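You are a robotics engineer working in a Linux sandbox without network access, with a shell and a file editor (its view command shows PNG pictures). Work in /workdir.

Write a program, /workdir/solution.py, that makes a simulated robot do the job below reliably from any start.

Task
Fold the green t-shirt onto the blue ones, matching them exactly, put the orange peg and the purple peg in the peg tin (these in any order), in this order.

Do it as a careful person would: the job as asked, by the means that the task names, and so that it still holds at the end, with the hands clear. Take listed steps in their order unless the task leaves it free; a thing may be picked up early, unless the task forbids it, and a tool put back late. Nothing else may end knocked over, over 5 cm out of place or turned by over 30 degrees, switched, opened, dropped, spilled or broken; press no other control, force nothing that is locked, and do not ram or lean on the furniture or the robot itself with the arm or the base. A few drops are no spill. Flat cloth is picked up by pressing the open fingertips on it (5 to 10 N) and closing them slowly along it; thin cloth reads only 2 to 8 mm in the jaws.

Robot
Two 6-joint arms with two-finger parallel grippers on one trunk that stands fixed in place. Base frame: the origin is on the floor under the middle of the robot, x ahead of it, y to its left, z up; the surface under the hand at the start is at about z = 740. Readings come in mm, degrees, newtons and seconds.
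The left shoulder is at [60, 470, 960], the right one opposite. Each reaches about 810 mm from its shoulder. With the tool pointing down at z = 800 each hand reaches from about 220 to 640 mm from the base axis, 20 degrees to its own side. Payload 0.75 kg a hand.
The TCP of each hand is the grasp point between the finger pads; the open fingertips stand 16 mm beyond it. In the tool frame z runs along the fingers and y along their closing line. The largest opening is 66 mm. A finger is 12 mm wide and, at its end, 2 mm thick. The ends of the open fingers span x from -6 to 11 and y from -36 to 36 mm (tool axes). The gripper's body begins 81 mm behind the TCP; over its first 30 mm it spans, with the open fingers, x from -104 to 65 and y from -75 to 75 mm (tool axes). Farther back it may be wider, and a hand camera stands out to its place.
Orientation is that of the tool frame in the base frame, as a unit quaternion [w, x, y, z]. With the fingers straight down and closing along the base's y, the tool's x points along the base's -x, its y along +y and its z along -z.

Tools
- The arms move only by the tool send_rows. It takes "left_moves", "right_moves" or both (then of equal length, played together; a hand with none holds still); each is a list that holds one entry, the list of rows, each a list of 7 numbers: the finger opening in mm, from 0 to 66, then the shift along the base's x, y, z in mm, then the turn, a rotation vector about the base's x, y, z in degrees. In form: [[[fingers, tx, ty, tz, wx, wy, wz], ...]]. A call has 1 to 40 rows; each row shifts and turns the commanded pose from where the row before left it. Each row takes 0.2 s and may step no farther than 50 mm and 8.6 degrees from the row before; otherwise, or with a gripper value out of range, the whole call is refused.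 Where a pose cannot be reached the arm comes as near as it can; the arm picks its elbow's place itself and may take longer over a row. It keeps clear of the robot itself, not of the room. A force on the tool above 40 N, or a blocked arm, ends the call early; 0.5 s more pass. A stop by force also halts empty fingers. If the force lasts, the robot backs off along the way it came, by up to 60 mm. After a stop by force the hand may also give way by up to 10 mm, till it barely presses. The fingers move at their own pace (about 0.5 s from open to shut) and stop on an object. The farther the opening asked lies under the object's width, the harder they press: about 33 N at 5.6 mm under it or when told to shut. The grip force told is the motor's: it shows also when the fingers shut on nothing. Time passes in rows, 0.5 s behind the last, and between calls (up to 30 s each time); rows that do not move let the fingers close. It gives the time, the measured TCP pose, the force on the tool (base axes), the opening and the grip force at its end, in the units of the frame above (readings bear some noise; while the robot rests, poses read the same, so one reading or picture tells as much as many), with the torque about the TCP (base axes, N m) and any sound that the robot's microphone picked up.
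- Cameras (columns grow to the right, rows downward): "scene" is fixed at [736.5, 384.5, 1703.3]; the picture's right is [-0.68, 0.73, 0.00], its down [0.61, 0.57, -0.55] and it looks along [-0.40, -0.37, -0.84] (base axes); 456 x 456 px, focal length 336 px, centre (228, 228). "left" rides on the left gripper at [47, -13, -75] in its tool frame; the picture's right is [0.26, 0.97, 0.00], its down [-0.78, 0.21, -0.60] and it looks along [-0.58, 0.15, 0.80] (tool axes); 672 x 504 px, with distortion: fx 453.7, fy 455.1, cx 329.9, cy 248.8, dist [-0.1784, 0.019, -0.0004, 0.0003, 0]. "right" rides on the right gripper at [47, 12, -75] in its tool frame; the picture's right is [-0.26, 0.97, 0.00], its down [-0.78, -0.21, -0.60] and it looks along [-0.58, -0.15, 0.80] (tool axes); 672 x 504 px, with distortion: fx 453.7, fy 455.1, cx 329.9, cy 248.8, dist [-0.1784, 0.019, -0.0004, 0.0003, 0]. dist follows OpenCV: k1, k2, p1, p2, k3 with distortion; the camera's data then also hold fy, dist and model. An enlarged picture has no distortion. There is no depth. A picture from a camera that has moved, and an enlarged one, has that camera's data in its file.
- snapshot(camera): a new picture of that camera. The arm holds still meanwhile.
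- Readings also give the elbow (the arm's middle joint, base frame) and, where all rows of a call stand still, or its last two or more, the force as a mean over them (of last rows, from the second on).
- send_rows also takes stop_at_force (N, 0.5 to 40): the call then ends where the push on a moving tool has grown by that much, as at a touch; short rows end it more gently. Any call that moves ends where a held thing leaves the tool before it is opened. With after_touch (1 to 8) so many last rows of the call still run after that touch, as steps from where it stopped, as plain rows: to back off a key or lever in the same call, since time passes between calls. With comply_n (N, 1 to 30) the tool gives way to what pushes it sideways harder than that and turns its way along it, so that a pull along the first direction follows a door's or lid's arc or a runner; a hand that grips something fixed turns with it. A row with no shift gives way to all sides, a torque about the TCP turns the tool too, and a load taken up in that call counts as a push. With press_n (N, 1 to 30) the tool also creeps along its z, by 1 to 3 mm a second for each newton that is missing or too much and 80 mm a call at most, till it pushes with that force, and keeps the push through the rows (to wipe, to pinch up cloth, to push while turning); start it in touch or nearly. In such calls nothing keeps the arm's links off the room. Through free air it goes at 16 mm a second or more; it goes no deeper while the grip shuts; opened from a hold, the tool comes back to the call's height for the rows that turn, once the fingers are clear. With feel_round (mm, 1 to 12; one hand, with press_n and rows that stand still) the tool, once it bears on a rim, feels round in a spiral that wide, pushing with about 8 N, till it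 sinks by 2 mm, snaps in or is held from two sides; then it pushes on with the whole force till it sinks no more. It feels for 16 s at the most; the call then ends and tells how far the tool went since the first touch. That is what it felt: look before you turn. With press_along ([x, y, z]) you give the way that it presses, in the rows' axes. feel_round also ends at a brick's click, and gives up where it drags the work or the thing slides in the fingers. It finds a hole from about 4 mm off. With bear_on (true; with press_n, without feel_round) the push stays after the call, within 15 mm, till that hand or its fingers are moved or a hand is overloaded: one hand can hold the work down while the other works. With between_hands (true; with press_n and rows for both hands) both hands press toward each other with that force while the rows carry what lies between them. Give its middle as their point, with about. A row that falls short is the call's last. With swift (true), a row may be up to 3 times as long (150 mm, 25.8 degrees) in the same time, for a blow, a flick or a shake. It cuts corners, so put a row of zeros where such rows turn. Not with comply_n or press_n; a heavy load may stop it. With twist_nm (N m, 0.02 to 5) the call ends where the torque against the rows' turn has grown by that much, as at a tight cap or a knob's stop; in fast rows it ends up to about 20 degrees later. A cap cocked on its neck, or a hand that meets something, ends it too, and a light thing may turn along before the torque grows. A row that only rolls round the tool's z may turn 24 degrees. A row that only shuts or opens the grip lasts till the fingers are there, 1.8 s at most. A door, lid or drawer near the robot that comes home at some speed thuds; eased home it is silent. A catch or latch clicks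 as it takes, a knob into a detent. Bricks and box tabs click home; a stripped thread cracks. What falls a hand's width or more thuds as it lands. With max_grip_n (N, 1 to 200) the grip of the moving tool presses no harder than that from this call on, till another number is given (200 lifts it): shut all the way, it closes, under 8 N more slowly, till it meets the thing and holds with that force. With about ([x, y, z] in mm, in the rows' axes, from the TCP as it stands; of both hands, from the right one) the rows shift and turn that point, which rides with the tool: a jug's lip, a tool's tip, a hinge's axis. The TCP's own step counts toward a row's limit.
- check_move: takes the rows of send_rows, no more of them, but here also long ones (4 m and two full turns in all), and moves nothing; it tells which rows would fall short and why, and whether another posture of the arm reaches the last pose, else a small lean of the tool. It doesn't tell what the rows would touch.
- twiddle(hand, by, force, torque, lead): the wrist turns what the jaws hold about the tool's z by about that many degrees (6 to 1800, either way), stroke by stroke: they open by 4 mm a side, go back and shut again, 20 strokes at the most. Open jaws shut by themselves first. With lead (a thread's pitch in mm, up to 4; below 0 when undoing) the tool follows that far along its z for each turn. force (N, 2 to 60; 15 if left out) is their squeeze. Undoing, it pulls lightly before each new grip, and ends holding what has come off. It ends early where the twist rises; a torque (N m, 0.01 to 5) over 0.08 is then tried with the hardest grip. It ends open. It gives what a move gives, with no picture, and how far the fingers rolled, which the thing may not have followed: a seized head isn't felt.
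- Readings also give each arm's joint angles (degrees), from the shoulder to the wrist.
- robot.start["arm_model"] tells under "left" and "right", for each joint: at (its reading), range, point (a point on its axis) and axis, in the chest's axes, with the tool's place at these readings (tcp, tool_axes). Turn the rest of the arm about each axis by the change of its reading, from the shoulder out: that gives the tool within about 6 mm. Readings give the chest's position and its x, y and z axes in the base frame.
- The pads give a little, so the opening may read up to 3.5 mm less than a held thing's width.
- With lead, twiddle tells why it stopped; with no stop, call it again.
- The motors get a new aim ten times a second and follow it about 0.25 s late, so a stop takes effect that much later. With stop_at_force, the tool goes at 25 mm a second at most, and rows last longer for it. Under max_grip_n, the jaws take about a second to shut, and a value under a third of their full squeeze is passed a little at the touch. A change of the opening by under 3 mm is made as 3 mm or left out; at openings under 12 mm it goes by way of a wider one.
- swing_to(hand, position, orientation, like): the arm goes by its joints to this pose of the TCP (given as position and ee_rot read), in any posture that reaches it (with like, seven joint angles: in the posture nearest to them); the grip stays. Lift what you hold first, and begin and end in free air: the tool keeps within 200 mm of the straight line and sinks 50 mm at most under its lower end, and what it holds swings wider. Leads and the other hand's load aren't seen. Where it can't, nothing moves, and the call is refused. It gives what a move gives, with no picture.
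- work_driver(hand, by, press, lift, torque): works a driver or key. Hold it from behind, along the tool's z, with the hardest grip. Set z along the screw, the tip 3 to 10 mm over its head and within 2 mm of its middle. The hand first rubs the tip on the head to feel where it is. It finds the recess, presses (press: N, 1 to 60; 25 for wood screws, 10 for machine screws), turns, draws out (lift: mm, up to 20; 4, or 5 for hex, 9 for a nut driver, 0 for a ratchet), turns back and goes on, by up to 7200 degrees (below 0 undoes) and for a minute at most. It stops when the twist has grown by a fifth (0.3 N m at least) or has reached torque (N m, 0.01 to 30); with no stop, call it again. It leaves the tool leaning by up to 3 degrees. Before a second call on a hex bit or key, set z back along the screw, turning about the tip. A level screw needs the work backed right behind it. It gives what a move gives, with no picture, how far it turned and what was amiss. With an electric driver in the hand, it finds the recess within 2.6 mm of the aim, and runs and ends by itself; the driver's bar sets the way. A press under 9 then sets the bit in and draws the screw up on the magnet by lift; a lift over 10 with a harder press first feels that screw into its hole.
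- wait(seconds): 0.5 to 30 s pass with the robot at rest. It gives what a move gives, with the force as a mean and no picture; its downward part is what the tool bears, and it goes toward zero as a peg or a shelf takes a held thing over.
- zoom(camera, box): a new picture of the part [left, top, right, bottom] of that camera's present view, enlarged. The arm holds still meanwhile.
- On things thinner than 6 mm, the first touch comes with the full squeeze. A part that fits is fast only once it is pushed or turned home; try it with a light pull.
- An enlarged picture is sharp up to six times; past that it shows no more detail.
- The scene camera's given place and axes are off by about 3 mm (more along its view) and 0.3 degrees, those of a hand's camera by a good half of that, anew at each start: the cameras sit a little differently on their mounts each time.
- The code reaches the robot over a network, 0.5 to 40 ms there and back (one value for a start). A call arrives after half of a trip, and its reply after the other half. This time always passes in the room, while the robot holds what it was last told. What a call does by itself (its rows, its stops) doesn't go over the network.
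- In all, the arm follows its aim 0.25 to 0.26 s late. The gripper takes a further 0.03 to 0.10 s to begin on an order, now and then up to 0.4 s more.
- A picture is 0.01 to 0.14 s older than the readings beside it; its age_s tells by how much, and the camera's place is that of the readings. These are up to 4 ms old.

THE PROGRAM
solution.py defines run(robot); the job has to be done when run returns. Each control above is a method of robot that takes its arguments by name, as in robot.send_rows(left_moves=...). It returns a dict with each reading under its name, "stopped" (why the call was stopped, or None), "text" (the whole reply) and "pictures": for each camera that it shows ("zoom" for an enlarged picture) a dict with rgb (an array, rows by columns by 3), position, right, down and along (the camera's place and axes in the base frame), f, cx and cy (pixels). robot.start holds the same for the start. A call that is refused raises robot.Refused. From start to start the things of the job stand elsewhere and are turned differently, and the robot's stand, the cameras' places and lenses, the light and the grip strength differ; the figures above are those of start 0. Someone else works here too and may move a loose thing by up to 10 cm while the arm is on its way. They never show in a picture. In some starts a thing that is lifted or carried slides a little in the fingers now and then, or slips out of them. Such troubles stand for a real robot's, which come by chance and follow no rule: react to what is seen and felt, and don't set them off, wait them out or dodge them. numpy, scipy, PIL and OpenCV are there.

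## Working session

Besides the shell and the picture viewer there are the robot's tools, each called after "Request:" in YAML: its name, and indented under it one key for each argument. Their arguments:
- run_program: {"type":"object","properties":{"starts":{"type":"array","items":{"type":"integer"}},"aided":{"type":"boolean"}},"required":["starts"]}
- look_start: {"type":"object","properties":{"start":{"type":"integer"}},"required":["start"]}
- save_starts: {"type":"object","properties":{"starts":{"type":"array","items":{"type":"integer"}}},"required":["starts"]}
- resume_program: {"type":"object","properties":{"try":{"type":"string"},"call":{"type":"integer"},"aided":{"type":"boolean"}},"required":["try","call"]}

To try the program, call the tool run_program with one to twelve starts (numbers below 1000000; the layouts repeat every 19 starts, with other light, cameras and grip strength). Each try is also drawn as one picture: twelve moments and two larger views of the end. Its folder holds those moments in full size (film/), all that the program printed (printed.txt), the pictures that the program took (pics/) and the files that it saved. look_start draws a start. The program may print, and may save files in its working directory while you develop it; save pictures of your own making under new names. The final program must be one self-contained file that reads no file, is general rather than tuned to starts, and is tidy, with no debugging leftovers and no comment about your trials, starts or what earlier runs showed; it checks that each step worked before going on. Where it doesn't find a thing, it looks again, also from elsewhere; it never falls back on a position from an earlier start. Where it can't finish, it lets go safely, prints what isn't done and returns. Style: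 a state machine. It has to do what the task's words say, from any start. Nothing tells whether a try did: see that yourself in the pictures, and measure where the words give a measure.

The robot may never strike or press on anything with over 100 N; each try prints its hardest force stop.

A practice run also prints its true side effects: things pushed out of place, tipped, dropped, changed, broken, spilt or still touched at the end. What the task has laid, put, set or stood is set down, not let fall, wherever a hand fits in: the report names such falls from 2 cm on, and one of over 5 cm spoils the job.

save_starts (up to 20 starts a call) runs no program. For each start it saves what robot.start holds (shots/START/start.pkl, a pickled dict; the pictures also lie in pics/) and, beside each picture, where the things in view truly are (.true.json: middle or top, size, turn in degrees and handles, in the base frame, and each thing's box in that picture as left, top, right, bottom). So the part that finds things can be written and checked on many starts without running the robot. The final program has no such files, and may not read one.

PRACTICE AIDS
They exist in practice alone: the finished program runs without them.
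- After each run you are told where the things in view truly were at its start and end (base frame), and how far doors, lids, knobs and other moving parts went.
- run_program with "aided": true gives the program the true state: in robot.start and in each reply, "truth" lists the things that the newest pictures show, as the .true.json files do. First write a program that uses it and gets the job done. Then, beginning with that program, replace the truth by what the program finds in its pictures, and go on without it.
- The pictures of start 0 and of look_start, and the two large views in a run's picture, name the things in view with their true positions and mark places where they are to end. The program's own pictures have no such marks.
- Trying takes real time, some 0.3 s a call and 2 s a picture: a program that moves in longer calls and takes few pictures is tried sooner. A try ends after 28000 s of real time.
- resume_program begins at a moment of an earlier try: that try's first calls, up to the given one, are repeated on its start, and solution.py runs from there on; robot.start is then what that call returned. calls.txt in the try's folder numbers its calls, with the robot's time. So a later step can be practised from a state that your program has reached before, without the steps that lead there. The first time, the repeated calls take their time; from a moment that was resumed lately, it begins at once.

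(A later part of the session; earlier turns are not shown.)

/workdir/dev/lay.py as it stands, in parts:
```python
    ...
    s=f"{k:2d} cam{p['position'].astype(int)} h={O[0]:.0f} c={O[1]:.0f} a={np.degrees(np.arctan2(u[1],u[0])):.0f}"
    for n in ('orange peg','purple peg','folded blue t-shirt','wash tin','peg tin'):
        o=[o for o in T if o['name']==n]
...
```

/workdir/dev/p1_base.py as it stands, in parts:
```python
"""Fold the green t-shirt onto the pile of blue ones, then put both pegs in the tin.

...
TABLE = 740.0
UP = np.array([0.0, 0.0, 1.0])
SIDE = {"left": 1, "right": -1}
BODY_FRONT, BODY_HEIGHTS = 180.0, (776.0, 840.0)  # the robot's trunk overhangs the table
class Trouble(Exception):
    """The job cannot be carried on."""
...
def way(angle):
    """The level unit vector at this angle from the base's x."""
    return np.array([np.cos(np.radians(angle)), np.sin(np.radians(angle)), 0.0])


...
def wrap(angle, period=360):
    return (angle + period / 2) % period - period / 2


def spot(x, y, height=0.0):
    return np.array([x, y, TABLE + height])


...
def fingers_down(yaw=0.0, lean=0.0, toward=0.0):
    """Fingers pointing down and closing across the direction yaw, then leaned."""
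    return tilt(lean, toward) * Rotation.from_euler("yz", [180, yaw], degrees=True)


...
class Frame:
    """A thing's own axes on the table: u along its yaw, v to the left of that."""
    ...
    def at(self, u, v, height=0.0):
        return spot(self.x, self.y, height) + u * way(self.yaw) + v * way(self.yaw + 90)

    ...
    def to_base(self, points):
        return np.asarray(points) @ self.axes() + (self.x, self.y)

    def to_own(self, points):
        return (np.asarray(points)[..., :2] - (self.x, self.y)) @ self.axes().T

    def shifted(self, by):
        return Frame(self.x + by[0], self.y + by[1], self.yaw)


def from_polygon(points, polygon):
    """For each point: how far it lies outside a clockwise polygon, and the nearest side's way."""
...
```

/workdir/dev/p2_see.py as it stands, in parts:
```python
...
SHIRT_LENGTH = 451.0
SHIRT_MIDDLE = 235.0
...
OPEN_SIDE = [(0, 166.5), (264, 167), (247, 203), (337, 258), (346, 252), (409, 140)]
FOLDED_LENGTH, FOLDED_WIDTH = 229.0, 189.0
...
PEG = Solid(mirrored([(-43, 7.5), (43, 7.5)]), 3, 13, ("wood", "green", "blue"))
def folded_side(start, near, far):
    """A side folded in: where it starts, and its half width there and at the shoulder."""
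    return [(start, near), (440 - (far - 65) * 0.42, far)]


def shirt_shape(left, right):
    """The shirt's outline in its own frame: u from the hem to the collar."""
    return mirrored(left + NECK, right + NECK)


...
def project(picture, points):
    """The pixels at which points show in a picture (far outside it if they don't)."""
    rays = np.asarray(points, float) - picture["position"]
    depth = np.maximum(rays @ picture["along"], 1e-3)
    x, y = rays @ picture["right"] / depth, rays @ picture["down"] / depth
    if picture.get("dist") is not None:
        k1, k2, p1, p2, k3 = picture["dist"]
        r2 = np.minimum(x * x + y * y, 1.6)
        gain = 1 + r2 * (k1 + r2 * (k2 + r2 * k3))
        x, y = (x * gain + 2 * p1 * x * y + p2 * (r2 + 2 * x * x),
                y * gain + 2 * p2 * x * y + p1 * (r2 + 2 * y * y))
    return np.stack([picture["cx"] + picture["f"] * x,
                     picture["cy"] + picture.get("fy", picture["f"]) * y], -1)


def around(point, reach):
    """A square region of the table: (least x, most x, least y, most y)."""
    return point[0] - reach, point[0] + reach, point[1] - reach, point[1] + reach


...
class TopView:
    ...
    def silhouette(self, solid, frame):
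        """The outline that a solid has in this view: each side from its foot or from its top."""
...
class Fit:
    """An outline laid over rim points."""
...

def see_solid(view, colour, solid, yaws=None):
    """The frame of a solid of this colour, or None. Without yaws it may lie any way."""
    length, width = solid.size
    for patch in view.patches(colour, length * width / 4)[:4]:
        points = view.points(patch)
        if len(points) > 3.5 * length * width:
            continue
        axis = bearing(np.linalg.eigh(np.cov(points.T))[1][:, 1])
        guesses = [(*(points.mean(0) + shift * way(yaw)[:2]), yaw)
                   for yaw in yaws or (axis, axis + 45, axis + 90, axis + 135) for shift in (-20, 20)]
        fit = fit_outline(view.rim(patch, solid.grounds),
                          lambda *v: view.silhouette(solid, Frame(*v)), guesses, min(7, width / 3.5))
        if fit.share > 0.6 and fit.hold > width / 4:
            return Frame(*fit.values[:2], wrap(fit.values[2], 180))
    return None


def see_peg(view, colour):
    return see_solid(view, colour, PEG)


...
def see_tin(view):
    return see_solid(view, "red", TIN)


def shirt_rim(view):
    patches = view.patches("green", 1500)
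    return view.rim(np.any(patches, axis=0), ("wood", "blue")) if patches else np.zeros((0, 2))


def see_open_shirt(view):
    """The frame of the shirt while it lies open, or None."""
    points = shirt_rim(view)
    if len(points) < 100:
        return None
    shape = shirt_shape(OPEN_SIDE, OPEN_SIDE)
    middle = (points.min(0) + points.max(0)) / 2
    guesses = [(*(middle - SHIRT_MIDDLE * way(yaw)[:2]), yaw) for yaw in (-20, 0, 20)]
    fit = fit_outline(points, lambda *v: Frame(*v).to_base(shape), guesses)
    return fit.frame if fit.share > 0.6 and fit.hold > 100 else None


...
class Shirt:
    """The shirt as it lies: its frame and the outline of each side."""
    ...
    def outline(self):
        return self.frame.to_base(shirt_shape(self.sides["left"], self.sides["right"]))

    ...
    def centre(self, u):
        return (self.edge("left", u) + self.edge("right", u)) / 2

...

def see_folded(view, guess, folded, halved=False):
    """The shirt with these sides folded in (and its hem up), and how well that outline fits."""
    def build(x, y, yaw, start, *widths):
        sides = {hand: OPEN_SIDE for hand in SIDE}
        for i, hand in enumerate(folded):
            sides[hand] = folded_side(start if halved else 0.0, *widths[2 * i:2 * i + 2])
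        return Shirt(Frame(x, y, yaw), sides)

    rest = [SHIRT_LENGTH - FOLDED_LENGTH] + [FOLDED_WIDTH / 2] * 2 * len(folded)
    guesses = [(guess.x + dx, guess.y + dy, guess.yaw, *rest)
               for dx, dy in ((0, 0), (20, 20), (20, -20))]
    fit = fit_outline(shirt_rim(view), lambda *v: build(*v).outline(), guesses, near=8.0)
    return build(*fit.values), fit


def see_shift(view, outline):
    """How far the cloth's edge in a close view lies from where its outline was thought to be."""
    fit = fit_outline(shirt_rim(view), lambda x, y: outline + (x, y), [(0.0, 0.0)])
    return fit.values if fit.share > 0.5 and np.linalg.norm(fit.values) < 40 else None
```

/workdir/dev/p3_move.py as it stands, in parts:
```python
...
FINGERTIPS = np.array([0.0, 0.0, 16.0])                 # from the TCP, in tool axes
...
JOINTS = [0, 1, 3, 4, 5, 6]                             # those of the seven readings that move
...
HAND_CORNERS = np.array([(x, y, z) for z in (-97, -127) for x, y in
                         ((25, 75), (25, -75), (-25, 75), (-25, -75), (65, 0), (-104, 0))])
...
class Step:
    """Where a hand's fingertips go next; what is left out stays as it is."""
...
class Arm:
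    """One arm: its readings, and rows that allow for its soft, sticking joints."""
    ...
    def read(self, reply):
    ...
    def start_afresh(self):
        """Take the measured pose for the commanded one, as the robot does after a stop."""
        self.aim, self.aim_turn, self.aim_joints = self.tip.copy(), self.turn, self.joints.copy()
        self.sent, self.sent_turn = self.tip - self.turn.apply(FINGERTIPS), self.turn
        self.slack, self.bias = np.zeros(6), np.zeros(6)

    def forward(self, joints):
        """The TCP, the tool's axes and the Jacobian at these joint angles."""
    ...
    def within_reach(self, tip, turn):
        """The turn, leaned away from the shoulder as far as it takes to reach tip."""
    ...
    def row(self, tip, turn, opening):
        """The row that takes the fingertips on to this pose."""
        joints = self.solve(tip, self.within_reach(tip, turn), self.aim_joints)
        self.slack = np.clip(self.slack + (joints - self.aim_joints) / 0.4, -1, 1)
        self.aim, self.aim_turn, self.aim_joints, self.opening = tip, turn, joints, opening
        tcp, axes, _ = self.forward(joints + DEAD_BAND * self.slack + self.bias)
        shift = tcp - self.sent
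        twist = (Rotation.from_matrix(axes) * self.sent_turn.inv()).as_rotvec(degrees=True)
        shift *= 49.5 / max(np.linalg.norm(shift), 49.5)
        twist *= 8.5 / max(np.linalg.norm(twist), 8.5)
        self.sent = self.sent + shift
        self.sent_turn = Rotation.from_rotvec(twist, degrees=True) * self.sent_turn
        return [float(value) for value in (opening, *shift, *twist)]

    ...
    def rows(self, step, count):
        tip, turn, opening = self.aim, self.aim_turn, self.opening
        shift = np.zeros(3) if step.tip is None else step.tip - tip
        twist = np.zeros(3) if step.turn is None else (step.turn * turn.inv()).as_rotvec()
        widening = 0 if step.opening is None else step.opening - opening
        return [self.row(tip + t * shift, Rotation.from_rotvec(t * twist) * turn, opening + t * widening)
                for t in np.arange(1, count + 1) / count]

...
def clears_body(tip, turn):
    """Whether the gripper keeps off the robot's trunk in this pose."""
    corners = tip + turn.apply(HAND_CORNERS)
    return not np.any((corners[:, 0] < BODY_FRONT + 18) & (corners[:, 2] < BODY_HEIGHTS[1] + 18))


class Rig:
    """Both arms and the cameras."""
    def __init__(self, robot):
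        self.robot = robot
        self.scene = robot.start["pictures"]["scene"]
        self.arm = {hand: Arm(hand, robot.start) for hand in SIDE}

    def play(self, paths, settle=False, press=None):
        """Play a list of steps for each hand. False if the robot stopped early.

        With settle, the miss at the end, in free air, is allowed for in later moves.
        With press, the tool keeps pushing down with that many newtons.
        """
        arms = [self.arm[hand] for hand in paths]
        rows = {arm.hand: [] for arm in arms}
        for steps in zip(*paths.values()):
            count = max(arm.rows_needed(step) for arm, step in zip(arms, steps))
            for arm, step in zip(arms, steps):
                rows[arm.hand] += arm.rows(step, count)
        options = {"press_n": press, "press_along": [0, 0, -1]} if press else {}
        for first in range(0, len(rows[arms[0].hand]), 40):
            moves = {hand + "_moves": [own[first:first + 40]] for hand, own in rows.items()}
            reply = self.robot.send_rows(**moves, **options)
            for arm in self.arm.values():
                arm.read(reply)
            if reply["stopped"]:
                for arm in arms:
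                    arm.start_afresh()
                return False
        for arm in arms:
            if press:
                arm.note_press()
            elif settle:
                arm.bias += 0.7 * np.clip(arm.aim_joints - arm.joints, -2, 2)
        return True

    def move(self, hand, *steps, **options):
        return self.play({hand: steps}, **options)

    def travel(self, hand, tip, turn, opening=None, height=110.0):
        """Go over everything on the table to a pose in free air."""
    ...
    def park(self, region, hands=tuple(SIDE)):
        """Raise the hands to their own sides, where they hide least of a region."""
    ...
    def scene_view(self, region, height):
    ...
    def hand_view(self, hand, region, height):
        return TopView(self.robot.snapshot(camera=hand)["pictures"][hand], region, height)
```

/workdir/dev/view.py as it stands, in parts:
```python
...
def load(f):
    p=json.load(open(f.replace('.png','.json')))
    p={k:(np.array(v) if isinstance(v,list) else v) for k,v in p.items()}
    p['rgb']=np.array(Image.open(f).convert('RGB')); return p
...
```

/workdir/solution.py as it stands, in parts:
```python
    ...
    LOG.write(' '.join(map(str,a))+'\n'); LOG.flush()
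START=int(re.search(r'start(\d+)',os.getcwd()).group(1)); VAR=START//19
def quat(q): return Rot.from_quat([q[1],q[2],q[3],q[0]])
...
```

```bash
cd /workdir; python3 - <<'E'
s=open('dev/p3_move.py').read()
s=s.replace('''        shift *= 49.5 / max(np.linalg.norm(shift), 49.5)
        twist *= 8.5 / max(np.linalg.norm(twist), 8.5)
''','''        excess = max(np.linalg.norm(shift) / 49.5, np.linalg.norm(twist) / 8.5, 1)
        shift, twist, self.behind = shift / excess, twist / excess, excess > 1
''')
s=s.replace('''        self.slack, self.bias = np.zeros(6), np.zeros(6)
''','''        self.slack, self.bias, self.behind = np.zeros(6), np.zeros(6), False
''')
s=s.replace('''                rows[arm.hand] += arm.rows(step, count)
''','''                rows[arm.hand] += arm.rows(step, count)
        while any(arm.behind for arm in arms):
            for arm in arms:
                rows[arm.hand] += arm.rows(Step(), 1)
''')
open('dev/p3_move.py','w').write(s)
E
cat > dev/p4_job.py <<'E'
# ---------------------------------------------------------------- the job

PEGS = ("orange", "purple")
SHIRT_REGION = (150, 760, -480, 320)
STRIP_REGION = (160, 720, -290, 290)
PILE_REGION = (150, 600, -760, -220)
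TIN_REGION = (360, 800, -700, -180)
PEG_REGIONS = ((150, 700, -160, 580), (150, 760, -720, -100))
FOLDING_PLACE = spot(196, -10)   # of the hem's middle: both hands reach every fold from here
RELAY = spot(340, 0)             # both hands reach a peg that lies here
SLEEVE_GRIP = (336.0, 228.0)     # u, v
PEG_CARRY = 38.0

P = dict(du=10, hem_end=450, hem_lift=0.65, hem_bite=33, slip=3, hem_z=35, grab="A", pin=False, lean=35, bite=38, lay=60, end_v=-12)


class State(Enum):
    CLEAR_PEGS = auto()
    CENTRE_SHIRT = auto()
    FOLD_RIGHT = auto()
    FOLD_LEFT = auto()
    FOLD_HEM = auto()
    STACK = auto()
    SQUARE_UP = auto()
    FETCH_PEG = auto()
    STOW_PEG = auto()
    DONE = auto()


class Job:
    """The state machine. Each state's method does one step, checks it and names the next state."""

    MOST_VISITS = 8

    def __init__(self, robot):
        self.rig = Rig(robot)
        self.shirt = None
        self.pile = None
        self.stacked = False
        self.pegs_left = list(PEGS)

    def run(self, state=State.CLEAR_PEGS):
        visits = Counter()
        while state is not State.DONE:
            visits[state] += 1
            if visits[state] > self.MOST_VISITS:
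                raise Trouble(f"the step {state.name} does not succeed")
            state = getattr(self, state.name.lower())()

    # ---- finding things

    def views(self, region, height):
        """Views of a region: from the scene camera, then from a hand that looks down on it."""
        self.rig.park(region)
        yield self.rig.scene_view(region, height)
        x, y = np.mean(region[:2]), np.mean(region[2:])
        hand = "left" if y > 0 else "right"
        quarter = (region[3] - region[2]) / 4
        for across in (0, quarter, -quarter):
            tip = spot(np.clip(x - 110, 310, 450), SIDE[hand] * max(SIDE[hand] * (y + across), 20), 250)
            self.rig.travel(hand, tip, fingers_down(0, 18, 180), opening=66)
            yield self.rig.hand_view(hand, region, height)

    def find(self, name, see, regions, height):
        for region in regions:
            for view in self.views(region, height):
                found = see(view)
                if found is not None:
                    return found
        raise Trouble(f"the {name} is not to be seen")

    def find_open_shirt(self):
        frame = self.find("open shirt", see_open_shirt, [SHIRT_REGION], 3)
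        self.shirt = Shirt(frame, {hand: OPEN_SIDE for hand in SIDE})

    def find_folded(self, folded, halved=False):
        def see(view):
            shirt, fit = see_folded(view, self.shirt.frame, folded, halved)
            return (shirt, fit) if fit.hold > 40 else None
        self.shirt, fit = self.find("shirt", see, [STRIP_REGION], 12 if halved else 6)
        return fit

    def find_peg(self, colour):
        return self.find(colour + " peg", lambda view: see_peg(view, colour), PEG_REGIONS, 8)

    # ---- making room

    def pull_needed(self):
        """The shift that brings the open shirt within reach of both hands, if it isn't."""
        pull = FOLDING_PLACE - self.shirt.frame.at(0, 0)
        pull[1] -= 330 * np.sin(np.radians(self.shirt.frame.yaw))
        return pull if np.abs(pull).max() > 18 else np.zeros(3)

    def room_for(self, peg):
        """How far a peg lies from where the shirt is pulled and its sleeve taken."""
        pull = self.pull_needed()
        points = peg.to_base([(u, 0) for u in (-44, -22, 0, 22, 44)])
        gaps = [from_polygon(points, self.shirt.outline() + t * pull[:2])[0].min()
                for t in np.linspace(0, 1, 6)]
        finger = self.shirt.frame.at(SLEEVE_GRIP[0], SLEEVE_GRIP[1] + 46) + pull
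        return min(*gaps, np.linalg.norm(points - finger[:2], axis=1).min() - 12)

    def clear_pegs(self):
        self.find_open_shirt()
        pegs = {colour: self.find_peg(colour) for colour in PEGS}
        for colour, peg in pegs.items():
            if self.room_for(peg) < 24:
                other = next(p for c, p in pegs.items() if c != colour)
                places = [Frame(x, y, peg.yaw) for x in range(300, 580, 30) for y in range(240, 540, 30)]
                places = [p for p in places if self.room_for(p) > 60
                          and np.hypot(p.x - other.x, p.y - other.y) > 125]
                place = min(places, key=lambda p: np.hypot(p.x - peg.x, p.y - peg.y))
                if self.pick_peg("left", colour, peg, [self.shirt.outline(), other.to_base(PEG.outline)]):
                    self.set_peg("left", place.at(0, 0))
                return State.CLEAR_PEGS
        return State.CENTRE_SHIRT

    def centre_shirt(self):
        """Slide the shirt by its leading part, under the fingertips of one hand."""
        pull = self.pull_needed()
        if not pull.any():
            return State.FOLD_RIGHT
        start = self.shirt.frame.at(SHIRT_MIDDLE, 0) + 130 * pull / np.linalg.norm(pull)
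        hand = "left" if start[1] > -70 else "right"
        arm = self.rig.arm[hand]
        self.rig.travel(hand, start + 45 * UP, fingers_down(arm.heading(start)), opening=50)
        self.touch_down(hand, start)
        self.rig.move(hand, Step(arm.aim + pull * (1 + 6 / np.linalg.norm(pull)), stride=14), press=5)
        self.rig.move(hand, Step(np.r_[arm.tip[:2], TABLE + 60], stride=20))
        return State.CLEAR_PEGS

    # ---- handling cloth

    def touch_down(self, hand, tip):
        self.rig.move(hand, Step(tip + 20 * UP, stride=20), Step(tip + 7 * UP, rows=2))
        self.rig.move(hand, Step(rows=5), press=6)

    def aim_at_edge(self, hand, tip, turn, opening, outline, height):
        """Hover over tip, and return by how much the hand's camera finds the cloth elsewhere."""
        self.rig.travel(hand, tip + 65 * UP, turn, opening)
        self.rig.move(hand, Step(tip + 40 * UP, rows=2), settle=True)
        shift = see_shift(self.rig.hand_view(hand, around(tip, 65), height), outline)
        return np.zeros(3) if shift is None else np.r_[shift, 0]

    def pinch(self, hand, grip, inward, yaw, opening, lean=0.0):
        """Pin the cloth at grip with one finger and sweep its edge up with the other.

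        Returns where the grip was made, or None if the jaws came up empty.
        """
        arm, turn = self.rig.arm[hand], fingers_down(yaw, lean, inward)
        back = -np.cos(np.radians(lean)) * way(inward) + np.sin(np.radians(lean)) * UP
        grip = grip + self.aim_at_edge(hand, grip + back * opening / 2, turn, opening,
                                       self.shirt.outline(), 5)
        self.touch_down(hand, grip + back * opening / 2)
        shut = arm.aim - back * opening / 2
        self.rig.move(hand, Step(shut + back * 6.5, opening=13, rows=3), Step(shut, opening=0),
                      Step(rows=2), press=None if lean > 10 else 6)
        if self.holds_cloth(hand):
            return grip
        self.rig.move(hand, Step(opening=25), Step(grip + 50 * UP))
        return None

    def holds_cloth(self, hand):
        return self.rig.arm[hand].width > 0.6

    def fold_side(self, hand):
        """Carry a sleeve over the body; that side of the shirt follows it."""
        frame, side, arm = self.shirt.frame, SIDE[hand], self.rig.arm[hand]
        u, v = SLEEVE_GRIP
        inward = frame.yaw - side * 90
        grip = self.pinch(hand, frame.at(u, side * v), inward, frame.yaw, opening=46)
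        if grip is None:
            return
        frame = frame.shifted(grip - frame.at(u, side * v))
        crease = FOLDED_WIDTH / 2
        radius = v - crease - 5
        arc = []
        for angle in np.radians(np.arange(30, 181, 30)):
            done = (1 - np.cos(angle)) / 2
            arc.append(Step(frame.at(u + P["du"] * done, side * (crease + radius * np.cos(angle)),
                                     4 + 18 * done + 0.7 * radius * np.sin(angle)), stride=25))
        self.rig.move(hand, *arc)
        beyond = arm.aim + 25 * way(inward)
        self.rig.move(hand, Step(opening=35), Step(), Step(beyond, stride=15),
                      Step(beyond + 70 * UP - 30 * way(arm.heading(beyond))))

    def fold_right(self):
        self.fold_side("right")
        self.find_folded(["right"])
        return State.FOLD_LEFT

    def fold_left(self):
        self.fold_side("left")
        self.find_folded(["right", "left"])
        return State.FOLD_HEM

    def fold_hem(self):
        """Take both edges near the hem and turn that half over like a page, rolling the wrists."""
        shirt, frame = self.shirt, self.shirt.frame
        u = max(70.0, 268 - frame.x)
        grips = {}
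        for hand in ("right", "left"):
            inward = frame.yaw - SIDE[hand] * 90
            for deeper in (0, 8, 8):
                grips[hand] = self.pinch(hand, frame.at(u, shirt.edge(hand, u)) + (P["hem_bite"] + deeper) * way(inward),
                                         inward, frame.yaw, opening=54 + deeper, lean=5)
                if grips[hand] is not None:
                    break
            else:
                raise Trouble("the shirt's edge cannot be picked up")
            grips[hand] = grips[hand] - P["slip"] * way(inward)
            self.rig.move(hand, Step(grips[hand] + 12 * UP, fingers_down(frame.yaw, 40, inward)))
        radius = P["hem_end"] / 2 - u
        across = shirt.centre(SHIRT_LENGTH - u) - shirt.centre(u)
        arcs = {hand: [] for hand in grips}
        for angle in range(15, 181, 15):
            done, rad = angle / 180, np.radians(angle)
            shift = (frame.at(radius * (1 - np.cos(rad)), across * done) - frame.at(0, 0)
                     + (12 + (P["hem_z"] - 12) * done + P["hem_lift"] * radius * np.sin(rad)) * UP)
            for hand, grip in grips.items():
                side = SIDE[hand]
                arcs[hand].append(Step(grip + shift, fingers_down(
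                    frame.yaw + side * 170 * done, 40 + 5 * done, frame.yaw - side * 90)))
        self.rig.play(arcs)
        out = {hand: way(frame.yaw + SIDE[hand] * 90) for hand in grips}
        self.rig.play({hand: [Step(opening=24), Step(),
                              Step(self.rig.arm[hand].aim + 45 * out[hand] + 18 * UP, stride=15),
                              Step(self.rig.arm[hand].aim + 80 * out[hand] + 90 * UP)] for hand in grips})
        self.find_folded(["right", "left"], halved=True)
        return State.STACK

    def stack(self):
        """Take the folded shirt by its right edge and turn it over onto the pile, face up."""
        self.pile = self.find("pile", see_pile, [PILE_REGION], 25)
        shirt, frame, arm = self.shirt, self.shirt.frame, self.rig.arm["right"]
        u = (shirt.start + SHIRT_LENGTH) / 2
        inward, width, lean, bite = frame.yaw + 90, shirt.width(u), P["lean"], P["bite"]
        edge = frame.at(u, shirt.edge("right", u))
        if P["pin"]:
            pin = frame.at(u, 35, 12)
            self.rig.travel("left", pin + 55 * UP, fingers_down(frame.yaw, 30, inward + 180), opening=0)
            self.touch_down("left", pin)
        if P["grab"] == "A":
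            grip = self.pinch("right", edge + bite * way(inward), inward, frame.yaw, opening=66, lean=lean)
        else:
            turn = fingers_down(frame.yaw, lean, inward)
            up = np.cos(np.radians(lean)) * way(inward) + np.sin(np.radians(lean)) * UP
            tip = edge - 14 * way(inward) + 31 * up
            tip = tip + self.aim_at_edge("right", tip, turn, 60, shirt.outline(), 5)
            self.touch_down("right", tip)
            self.rig.move("right", Step(arm.aim + (14 + bite) * way(inward), stride=10), press=4)
            self.rig.move("right", Step(arm.aim - 8 * UP, opening=13, rows=3), Step(opening=0), Step(rows=2))
        if P["pin"]:
            left = self.rig.arm["left"]
            self.rig.move("left", Step(left.tip + 60 * UP + 20 * way(inward)), Step(left.tip + 150 * UP + 200 * way(inward + 15)))
        self.note("grabbed")
        hang = width - 25
        top = edge + 50 * way(inward) + 60 * way(180) + (hang + 15) * UP
        self.rig.move("right", Step(edge + 45 * way(inward) + 50 * UP, stride=20),
                      Step(top, fingers_down(frame.yaw, 20, inward), stride=25),
                      Step(top + 70 * UP - 90 * way(inward) + 50 * way(180), fingers_down(frame.yaw), stride=25))
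        self.note("lifted")
        pile = self.pile
        self.rig.move("right", Step(pile.at(0, -width / 2 + 15, 42 + hang + 45), fingers_down(pile.yaw), stride=25), settle=True)
        self.note("over")
        arc = []
        for angle in (115, 135, 150, 165, 180):
            rad = np.radians(angle)
            arc.append(Step(pile.at(0, -width / 2 - (width + P["end_v"]) * np.cos(rad), 42 + 18 + (hang - 10) * np.sin(rad)),
                            fingers_down(pile.yaw, min(P["lay"], angle - 90), pile.yaw - 90), stride=20))
        self.rig.move("right", *arc)
        self.note("laid")
        out = way(pile.yaw + 90)
        self.rig.move("right", Step(opening=25), Step(), Step(arm.aim + 55 * out + 12 * UP, stride=15),
                      Step(arm.aim + 90 * out + 100 * UP))
        return State.SQUARE_UP

    def note(self, name):
        pass

    def square_up(self):
        region = around(self.pile.at(0, 0), 190)
        self.rig.park(region)
        guess = Frame(*self.pile.at(FOLDED_LENGTH / 2 - SHIRT_LENGTH, 0)[:2], self.pile.yaw)
        see_folded(self.rig.scene_view(region, 58), guess, ["right", "left"], halved=True)
        self.stacked = True
        return State.FETCH_PEG

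    # ---- handling pegs

    def peg_grip(self, hand, peg, obstacles):
        """Where along a peg, and with what turn, the hand takes it with most room."""
        def room(along):
            fingers = peg.to_base([(along, v) for v in (-24, 24)])
            gaps = [from_polygon(fingers, outline)[0].min() for outline in obstacles]
            return min(*gaps, peg.at(along, 0)[0] - BODY_FRONT - 35, 20) - abs(along) / 10

        tip = peg.at(max((0, -10, 10, -20, 20), key=room), 0, 3)
        heading = self.rig.arm[hand].heading(tip)
        yaw = heading + wrap(peg.yaw - heading, 180)
        turns = [fingers_down(yaw, lean, 180) for lean in (0, 8, 16, 24)]
        return tip, next((turn for turn in turns if clears_body(tip, turn)), turns[-1])

    def holds_peg(self, hand):
        return 9 < self.rig.arm[hand].width < 26

    def pick_peg(self, hand, colour, peg, obstacles=()):
        """Take a peg up off the table. False if it is no longer there or was missed."""
        arm = self.rig.arm[hand]
        for _ in range(4):
            tip, turn = self.peg_grip(hand, peg, obstacles)
            self.rig.travel(hand, tip + 75 * UP, turn, opening=46)
            self.rig.move(hand, Step(tip + 50 * UP, rows=2), settle=True)
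            seen = see_peg(self.rig.hand_view(hand, around(tip, 150), 8), colour)
            if seen is None:
                return False
            moved = np.hypot(seen.x - peg.x, seen.y - peg.y) > 20 or abs(wrap(seen.yaw - peg.yaw, 180)) > 15
            peg = seen
            if not moved:
                break
        tip, turn = self.peg_grip(hand, peg, obstacles)
        self.rig.move(hand, Step(tip + 30 * UP, turn, rows=2), Step(tip + 10 * UP, rows=2), Step(tip, rows=2))
        self.rig.move(hand, Step(opening=0), Step())
        if self.holds_peg(hand):
            clear = np.r_[max(tip[0], 270), tip[1:]]
            self.rig.move(hand, Step(tip + 12 * UP, rows=2), Step(clear + 12 * UP, stride=20),
                          Step(clear + PEG_CARRY * UP, rows=2))
        if self.holds_peg(hand):
            return True
        self.rig.move(hand, Step(opening=46), Step(arm.aim + 70 * UP))
        return False

    def set_peg(self, hand, place):
        """Carry the peg low to a place on the table and set it down there."""
        arm = self.rig.arm[hand]
        self.rig.move(hand, Step(place + PEG_CARRY * UP, stride=30), settle=True)
        if self.holds_peg(hand):
            self.rig.move(hand, Step(place + 12 * UP, rows=2), Step(place + UP, rows=3))
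        self.rig.move(hand, Step(opening=40), Step(arm.aim + 80 * UP, stride=25))

    def fetch_peg(self):
        """Bring the next peg to where the right hand reaches it."""
        if not self.pegs_left:
            self.rig.park(TIN_REGION)
            return State.DONE
        colour = self.pegs_left[0]
        peg = self.find_peg(colour)
        if np.linalg.norm((peg.at(0, 0) - self.rig.arm["right"].shoulder)[:2]) < 590:
            return State.STOW_PEG
        if self.pick_peg("left", colour, peg):
            self.set_peg("left", RELAY)
        return State.FETCH_PEG

    def stow_peg(self):
        """Set the next peg down in the tin, lengthwise, each peg on its own side."""
        colour, arm = self.pegs_left[0], self.rig.arm["right"]
        tin = self.find("tin", see_tin, [TIN_REGION], 30)
        if not self.pick_peg("right", colour, self.find_peg(colour)):
            return State.FETCH_PEG
        across = 12 if colour == PEGS[0] else -12
        self.rig.move("right", Step(spot(520, -150, PEG_CARRY), stride=30))
        for _ in range(4):
            heading = arm.heading(tin.at(0, 0))
            yaw = heading + wrap(tin.yaw - heading, 180)
            self.rig.travel("right", tin.at(0, across, 75), fingers_down(yaw), height=75)
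            seen = see_tin(self.rig.hand_view("right", around(tin.at(0, 0), 170), 45))
            if seen is None:
                tin = self.find("tin", see_tin, [TIN_REGION], 30)
                continue
            seen.yaw = tin.yaw + wrap(seen.yaw - tin.yaw, 180)
            moved = np.hypot(seen.x - tin.x, seen.y - tin.y) > 20 or abs(seen.yaw - tin.yaw) > 12
            tin = seen
            if not moved:
                break
        yaw += wrap(tin.yaw - yaw, 180)
        self.rig.move("right", Step(tin.at(0, across, 58), fingers_down(yaw), rows=2), settle=True)
        self.rig.move("right", Step(tin.at(0, across, 22), stride=12), Step(tin.at(0, across, 7), rows=3))
        self.rig.move("right", Step(opening=26), Step(arm.aim + 90 * UP, stride=20))
        self.rig.hand_view("right", around(tin.at(0, 0), 100), 12)
        self.pegs_left.pop(0)
        return State.FETCH_PEG


def run(robot):
    job = Job(robot)
    try:
        job.run()
    except (Trouble, robot.Refused) as trouble:
        print("Not finished:", trouble)
E
cat > dev/hook.py <<'E'

# ======== dev hooks
import os, re, pickle, glob, time, traceback, json
from PIL import Image
np.set_printoptions(precision=0, suppress=True, linewidth=200)
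START=int(re.search(r'start(\d+)',os.getcwd()).group(1)); VAR=START//19
LOG=open('log.txt','w'); CLOCK=[0.]; TRUTH={}; NV=[0]; JOB=[None]
def log(*a): LOG.write(f'{CLOCK[0]:6.1f} '+' '.join(map(str,a))+'\n'); LOG.flush()
print=log
class Spy:
    def __init__(s,robot): s.r=robot; s.start=robot.start; s.Refused=robot.Refused; s.n=0; s.take(s.start)
    def take(s,r):
        CLOCK[0]=r.get('clock',CLOCK[0]); s.last=r; seen={}
        for o in r.get('truth') or []:
            if o['name'] not in seen or o.get('centre',[0,0,0])[2]>seen[o['name']].get('centre',[0,0,0])[2]: seen[o['name']]=o
        TRUTH.update(seen); return r
    def __getattr__(s,k):
        f=getattr(s.r,k)
        def g(**kw): s.n+=1; return s.take(f(**kw))
        return g
def wrapf(obj,name,after):
    f=getattr(obj,name) if not isinstance(obj,dict) else obj[name]
    def g(*a,**k):
        r=f(*a,**k); after(r,*a,**k); return r
    if isinstance(obj,dict): obj[name]=g
    else: setattr(obj,name,g)
import sys
def caller():
    f=sys._getframe(2); out=[]
    while f and len(out)<2:
        if f.f_code.co_name not in ('g','move','play','<lambda>','views','find','<dictcomp>'): out.append(f.f_code.co_name)
        f=f.f_back
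    return '<'.join(out)
def _play(r,s,paths,**k):
    for h in paths:
        a=s.arm[h]; log(f"  {caller()} {h[0]} tip={a.tip} e={a.tip-a.aim} Fz={a.push:.0f} w={a.width}{' press' if k.get('press') else ''}",'' if r else 'STOP '+s.robot.last['stopped'][:130])
wrapf(Rig,'play',_play)
def save(v,name,polys=(),pts=None):
    im=v.rgb.copy()
    for Q in polys: cv2.polylines(im,[np.int32((Q-v.corner)[:,::-1])],True,(255,255,255),1)
    if pts is not None and len(pts): q=np.int32(pts-v.corner); im[q[:,0],q[:,1]]=(255,0,255)
    NV[0]+=1; Image.fromarray(im[::-1,::-1]).save(f'top_{NV[0]:02d}_{name}.png')
def fr(f): return 'None' if f is None else f'({f.x:.0f},{f.y:.0f},{f.yaw:.1f})'
def tshirt():
    o=TRUTH.get('green t-shirt')
    return '' if not o else f"| true hem {o['own_corners'][0]} {o['own_corners'][1]} neck {o['neck']} top {o['top_z']}".replace('.0','')
def _solid(r,v,c,solid,yaws=None):
    o=TRUTH.get({'blue':'folded blue t-shirt','red':'peg tin'}.get(c,c+' peg'),{})
    log('SEE',c,'hand' if v.eye[2]<1300 else 'scene',fr(r),'| true',o.get('centre'),o.get('yaw'))
    if r is None or v.eye[2]<1300 or c=='blue': save(v,c,[v.silhouette(solid,r)] if r else [])
def _open(r,v): log('SEE open',fr(r),tshirt()); save(v,'open',[r.to_base(shirt_shape(OPEN_SIDE,OPEN_SIDE))] if r else [])
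def _folded(r,v,guess,folded,halved=False):
    s,fit=r; name='end' if v.z>780 else 'half' if halved else f'fold{len(folded)}'
    log('SEE',name,fr(s.frame),f'L={451-s.start:.0f}',fit.values[4:],f'share {fit.share:.2f} hold {fit.hold:.0f}',tshirt())
    polys=[s.outline()]
    if name=='end' and JOB[0].pile:
        p=JOB[0].pile; polys=[p.to_base(np.array([(114.5,94.5),(114.5,-94.5),(-114.5,-94.5),(-114.5,94.5)]))]
        log('   centre on pile',p.to_own(s.frame.at((451+s.start)/2,0)),f'yaw {s.frame.yaw-p.yaw:.1f}')
    save(v,name,polys if name=='end' else [])
def _shift(r,v,outline): log('SEE shift',r); save(v,'shift',[outline+(r if r is not None else 0)],shirt_rim(v))
G=globals(); wrapf(G,'see_solid',_solid); wrapf(G,'see_open_shirt',_open); wrapf(G,'see_folded',_folded); wrapf(G,'see_shift',_shift)
def _note(s,name):
    a=s.rig.arm['right']; uv=project(s.rig.scene,a.tip-[0,0,min(80,a.tip[2]-760)]); d=s.rig.scene['f']*210/np.linalg.norm(a.tip-s.rig.scene['position']); uv=np.clip(uv,d,456-d)
    r=s.rig.robot.zoom(camera='scene',box=[int(x) for x in (*(uv-d),*(uv+d))]); NV[0]+=1
    Image.fromarray(r['pictures']['zoom']['rgb']).save(f'top_{NV[0]:02d}_{name}.png'); log('NOTE',name,tshirt())
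Job.note=_note
def mark(job,state):
    d=dict(clock=CLOCK[0],state=state.name,scene=job.rig.scene,arms={h:dict(a.__dict__) for h,a in job.rig.arm.items()},
           job={k:(('F',v.x,v.y,v.yaw) if isinstance(v,Frame) else ('S',v.frame.x,v.frame.y,v.frame.yaw,v.sides) if isinstance(v,Shirt) else v) for k,v in job.__dict__.items() if k!='rig'})
    pickle.dump(d,open(f'mark_{job.rig.robot.n}.pkl','wb')); log('STATE',state.name,'call',job.rig.robot.n)
for _s in State:
    if hasattr(Job,_s.name.lower()):
        def _mk(st,f):
            def g(s):
                if st.name in STOP_AT: raise Trouble('dev stop')
                mark(s,st); return f(s)
            return g
        setattr(Job,_s.name.lower(),_mk(_s,getattr(Job,_s.name.lower())))
STOP_AT=[]; FIRST=[State.CLEAR_PEGS]
def run(robot):
    spy=Spy(robot)
    try:
        setup(); log({k:v for k,v in P.items()})
        if spy.start['clock']>0.5:
            d=min((pickle.load(open(f,'rb')) for f in glob.glob(f'/workdir/runs/{RESUME}_start{START}*/mark_*.pkl')),key=lambda d:abs(d['clock']-spy.start['clock']))
            job=Job.__new__(Job); job.rig=Rig.__new__(Rig); job.rig.robot=spy; job.rig.scene=d['scene']; job.rig.arm={}
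            for h,a in d['arms'].items(): job.rig.arm[h]=Arm.__new__(Arm); job.rig.arm[h].__dict__.update(a)
            for k,v in d['job'].items():
                setattr(job,k,Frame(*v[1:]) if isinstance(v,tuple) and v[0]=='F' else Shirt(Frame(*v[1:4]),v[4]) if isinstance(v,tuple) and v[0]=='S' else v)
            FIRST[0]=State[d['state']]; log('resumed',d['clock'],d['state'])
        else: job=Job(spy)
        JOB[0]=job; job.run(FIRST[0]); log('FINISHED')
    except Exception: log(traceback.format_exc()[-900:])
RESUME='*'
E
cat > dev/mk.sh <<'E'
cd /workdir; cat dev/p1_base.py dev/p2_see.py dev/p3_move.py dev/p4_job.py > dev/main.py; cat dev/main.py dev/hook.py dev/e.py > solution.py; python3 -m py_compile solution.py; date
E
cat > dev/e.py <<'E'
def setup():
    P.update([dict(),dict(grab='B',lean=50,bite=28),dict(grab='B',lean=50,bite=28,pin=True),dict(pin=True)][VAR%4])
E
cat > dev/fake.py <<'E'
"""offline kinematic dry run: python3 dev/fake.py LAYOUT  (ideal arm, pictures are the start's)"""
import sys,os,pickle,builtins,copy
k=int(sys.argv[1]); d=f'/tmp/x_start{k}'; os.makedirs(d,exist_ok=True); os.chdir(d); os.system('rm -f top_* mark_*')
exec(open('/workdir/solution.py').read())
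class Fake:
    class Refused(Exception): pass
    def __init__(s):
        s.start=pickle.load(open(f'/workdir/shots/{k%19}/start.pkl','rb')); s.r=dict(s.start); s.k={h:Arm(h,s.start) for h in SIDE}; s.worst=0
    def send_rows(s,**kw):
        for h in SIDE:
            for r in kw.get(h+'_moves',[[]])[0]:
                assert np.linalg.norm(r[1:4])<=50 and np.linalg.norm(r[4:])<=8.6 and 0<=r[0]<=66,r
            if h+'_moves' in kw:
                a=JOB[0].rig.arm[h]; p,R,_=a.forward(a.aim_joints); q=Rotation.from_matrix(R).as_quat(); n=len(kw[h+'_moves'][0])
                s.r[h+'_position']=list(p); s.r[h+'_ee_rot']=[q[3],*q[:3]]; j=np.zeros(7); j[JOINTS]=a.aim_joints; s.r[h+'_joint angles']=list(j)
                s.r[h+'_width']=max(a.opening,15 if 'peg' in caller()+sys._getframe(3).f_code.co_name+sys._getframe(4).f_code.co_name+sys._getframe(5).f_code.co_name+sys._getframe(6).f_code.co_name else 3)
        s.r['clock']+=.2*n+.5; return dict(s.r)
    def zoom(s,**kw): return dict(pictures=dict(zoom=s.start['pictures']['scene']))
    def snapshot(s,camera): return dict(pictures={camera:s.start['pictures']['scene']})
_row=Arm.row
def row(s,tip,turn,o):
    q0=s.aim_joints.copy(); r=_row(s,tip,turn,o); p,R,_=s.forward(s.aim_joints); e=np.linalg.norm(p+R@FINGERTIPS-tip); er=np.degrees((Rotation.from_matrix(R)*s.within_reach(tip,turn).inv()).magnitude())
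    c=tip+Rotation.from_matrix(R).apply(HAND_CORNERS); hit=((c[:,0]<190)&(c[:,2]<848)).any() or c[:,2].min()<748
    if e>2 or er>3 or hit or np.abs(s.aim_joints-q0).max()>16: log('   !!',s.hand,tip,s.aim_joints,f'e={e:.0f} er={er:.0f} dq={np.abs(s.aim_joints-q0).max():.0f} hit={hit} low={c[:,2].min():.0f}')
    return r
Arm.row=row
Job.note=lambda s,n:None
Job.find_folded=lambda s,f,halved=False:(s.rig.park(STRIP_REGION),setattr(s,'shirt',Shirt(s.shirt.frame,{h:folded_side(222 if halved else 0,85,92) if h in f else OPEN_SIDE for h in SIDE})),Fit(np.zeros(3),1,100))[2]
see_shift=lambda v,o:np.zeros(2)
if len(sys.argv)>2: FIRST[0]=State[sys.argv[2]]
run(Fake())
E
sh dev/mk.sh; python3 dev/fake.py 0; grep -E "!!|STATE|Error|Trouble|File" /tmp/x_start0/log.txt | cut -c1-170 | head -70
```

```text
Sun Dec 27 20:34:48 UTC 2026
   0.0 STATE CLEAR_PEGS call 0
   4.9 STATE CENTRE_SHIRT call 6
   4.9 STATE FOLD_RIGHT call 6
  20.3 STATE FOLD_LEFT call 15
  37.3 STATE FOLD_HEM call 24
  44.8    !! right [268. -73. 750.] [ 56.  29. 117.  50.  19.  10.] e=0 er=0 dq=26 hit=False low=804
  44.8    !! right [268. -73. 751.] [ 53.  29. 121.  84.  19. -25.] e=0 er=0 dq=35 hit=False low=792
  44.8    !! right [268. -74. 752.] [ 51.  30. 125. 108.  25. -51.] e=0 er=0 dq=26 hit=False low=778
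  54.6    !! left [268.  38. 750.] [ 58.  33. 109.  42.  21.  21.] e=0 er=0 dq=21 hit=False low=804
  54.6    !! left [268.  38. 751.] [ 56.  32. 114.  74.  19. -12.] e=0 er=0 dq=33 hit=False low=792
  54.6    !! left [268.  39. 752.] [ 54.  33. 118. 102.  23. -42.] e=0 er=0 dq=30 hit=False low=778
  66.1    !! left [542. 143. 870.] [ 21.  40.  74.  47.  58. 172.] e=0 er=10 dq=2 hit=False low=891
  66.1    !! left [540. 155. 873.] [ 20.  38.  75.  45.  58. 172.] e=0 er=17 dq=2 hit=False low=897
  66.1    !! left [538. 168. 876.] [ 19.  37.  77.  43.  59. 172.] e=0 er=24 dq=2 hit=False low=903
  66.1    !! left [536. 180. 878.] [ 19.  36.  78.  41.  60. 172.] e=0 er=32 dq=2 hit=False low=909
  66.1    !! left [534. 193. 881.] [ 18.  35.  78.  39.  61. 172.] e=0 er=39 dq=2 hit=False low=915
  66.1    !! left [532. 206. 884.] [ 17.  34.  79.  37.  62. 172.] e=0 er=46 dq=2 hit=False low=921
  66.1    !! left [530. 218. 886.] [ 16.  32.  80.  35.  62. 172.] e=0 er=53 dq=2 hit=False low=927
  66.1    !! left [528. 231. 889.] [ 16.  31.  81.  33.  62. 172.] e=0 er=60 dq=2 hit=False low=933
  66.1    !! left [526. 243. 892.] [ 15.  29.  82.  31.  63. 172.] e=0 er=67 dq=2 hit=False low=939
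  66.1    !! left [524. 256. 894.] [ 14.  28.  83.  29.  64. 172.] e=0 er=75 dq=2 hit=False low=945
  66.1    !! left [522. 269. 897.] [ 13.  27.  84.  28.  65. 172.] e=0 er=82 dq=2 hit=False low=950
  66.1    !! left [520. 281. 900.] [ 12.  27.  84.  26.  66. 172.] e=0 er=89 dq=2 hit=False low=956
  66.1    !! left [518. 294. 902.] [ 12.  26.  84.  24.  68. 172.] e=0 er=96 dq=2 hit=False low=962
  66.1    !! left [516. 306. 905.] [ 11.  25.  85.  22.  67. 172.] e=0 er=102 dq=2 hit=False low=968
  66.1    !! left [514. 319. 908.] [ 10.  24.  86.  20.  68. 172.] e=0 er=109 dq=2 hit=False low=973
  66.1    !! left [512. 332. 910.] [  9.  23.  86.  19.  68. 172.] e=0 er=116 dq=2 hit=False low=979
  66.1    !! left [510. 344. 913.] [  8.  22.  87.  17.  69. 172.] e=0 er=123 dq=2 hit=False low=985
  66.1    !! left [508. 357. 916.] [  8.  21.  87.  15.  70. 172.] e=0 er=130 dq=2 hit=False low=990
  66.1    !! left [506. 369. 918.] [  7.  21.  87.  13.  71. 172.] e=0 er=136 dq=2 hit=False low=996
  66.1    !! left [504. 382. 921.] [  6.  21.  86.  12.  73. 172.] e=0 er=143 dq=2 hit=False low=1001
  66.1    !! left [502. 394. 924.] [  5.  19.  87.   9.  72. 172.] e=0 er=150 dq=2 hit=False low=1007
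  66.1    !! left [500. 407. 926.] [  5.  18.  88.   8.  72. 172.] e=0 er=156 dq=2 hit=False low=1012
  66.1    !! left [498. 420. 929.] [  4.  18.  88.   6.  73. 172.] e=0 er=163 dq=2 hit=False low=1018
  66.1    !! left [496. 432. 932.] [  3.  17.  89.   4.  73. 172.] e=0 er=169 dq=2 hit=False low=1023
  66.1    !! left [494. 445. 934.] [  2.  17.  89.   2.  74. 172.] e=0 er=176 dq=2 hit=False low=1028
  66.1    !! left [492. 457. 937.] [ 1. 16. 89.  2. 74. -6.] e=0 er=0 dq=178 hit=False low=1032
  76.5    !! right [ 538. -168.  871.] [ 19.  37.  79.  48.  57. 172.] e=0 er=5 dq=2 hit=False low=892
  76.5    !! right [ 535. -174.  873.] [ 19.  36.  80.  46.  57. 172.] e=0 er=13 dq=2 hit=False low=898
  76.5    !! right [ 532. -180.  876.] [ 19.  34.  81.  43.  57. 172.] e=0 er=21 dq=2 hit=False low=904
  76.5    !! right [ 529. -186.  879.] [ 19.  33.  82.  41.  57. 172.] e=0 er=28 dq=2 hit=False low=910
  76.5    !! right [ 526. -193.  882.] [ 19.  32.  82.  39.  58. 172.] e=0 er=36 dq=2 hit=False low=916
  76.5    !! right [ 523. -199.  884.] [ 18.  32.  82.  37.  59. 172.] e=0 er=44 dq=2 hit=False low=922
  76.5    !! right [ 521. -205.  887.] [ 18.  31.  82.  34.  60. 172.] e=0 er=52 dq=2 hit=False low=929
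  76.5    !! right [ 518. -211.  890.] [ 18.  30.  82.  33.  62. 172.] e=0 er=59 dq=2 hit=False low=935
  76.5    !! right [ 515. -217.  893.] [ 18.  29.  83.  31.  61. 172.] e=0 er=66 dq=2 hit=False low=940
  76.5    !! right [ 512. -224.  895.] [ 18.  28.  84.  29.  61. 172.] e=0 er=74 dq=2 hit=False low=946
  76.5    !! right [ 509. -230.  898.] [ 19.  26.  85.  27.  61. 172.] e=0 er=81 dq=2 hit=False low=953
  76.5    !! right [ 506. -236.  901.] [ 19.  25.  86.  24.  62. 172.] e=0 er=89 dq=2 hit=False low=959
  76.5    !! right [ 503. -242.  904.] [ 19.  24.  86.  22.  62. 172.] e=0 er=96 dq=2 hit=False low=965
  76.5    !! right [ 500. -248.  907.] [ 19.  24.  86.  20.  63. 172.] e=0 er=104 dq=2 hit=False low=971
  76.5    !! right [ 497. -255.  909.] [ 19.  23.  86.  19.  65. 172.] e=0 er=111 dq=2 hit=False low=977
  76.5    !! right [ 494. -261.  912.] [ 19.  23.  86.  17.  66. 172.] e=0 er=118 dq=2 hit=False low=983
  76.5    !! right [ 491. -267.  915.] [ 19.  23.  85.  15.  68. 172.] e=0 er=125 dq=2 hit=False low=988
  76.5    !! right [ 488. -273.  918.] [ 19.  21.  86.  13.  68. 172.] e=0 er=132 dq=2 hit=False low=994
  76.5    !! right [ 485. -279.  920.] [ 19.  20.  87.  11.  68. 172.] e=0 er=140 dq=2 hit=False low=1000
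  76.5    !! right [ 482. -286.  923.] [ 20.  19.  88.   9.  69. 172.] e=0 er=147 dq=2 hit=False low=1006
  76.5    !! right [ 479. -292.  926.] [ 20.  18.  88.   7.  69. 172.] e=0 er=154 dq=2 hit=False low=1012
  76.5    !! right [ 476. -298.  929.] [ 20.  18.  88.   5.  70. 172.] e=0 er=161 dq=2 hit=False low=1017
  76.5    !! right [ 473. -304.  931.] [ 20.  17.  88.   4.  72. 172.] e=0 er=168 dq=2 hit=False low=1023
  76.5    !! right [ 470. -311.  934.] [ 20.  17.  88.   2.  73. 172.] e=0 er=175 dq=2 hit=False low=1028
  76.5    !! right [ 467. -317.  937.] [20. 16. 89.  1. 74. -7.] e=0 er=0 dq=179 hit=False low=1032
  86.7 STATE STACK call 44
 110.1 STATE SQUARE_UP call 56
 112.8 STATE FETCH_PEG call 58
 128.3 STATE FETCH_PEG call 69
 146.2 STATE FETCH_PEG call 80
 164.1 STATE FETCH_PEG call 91
 182.0 STATE FETCH_PEG call 102
 199.9 STATE FETCH_PEG call 113
```

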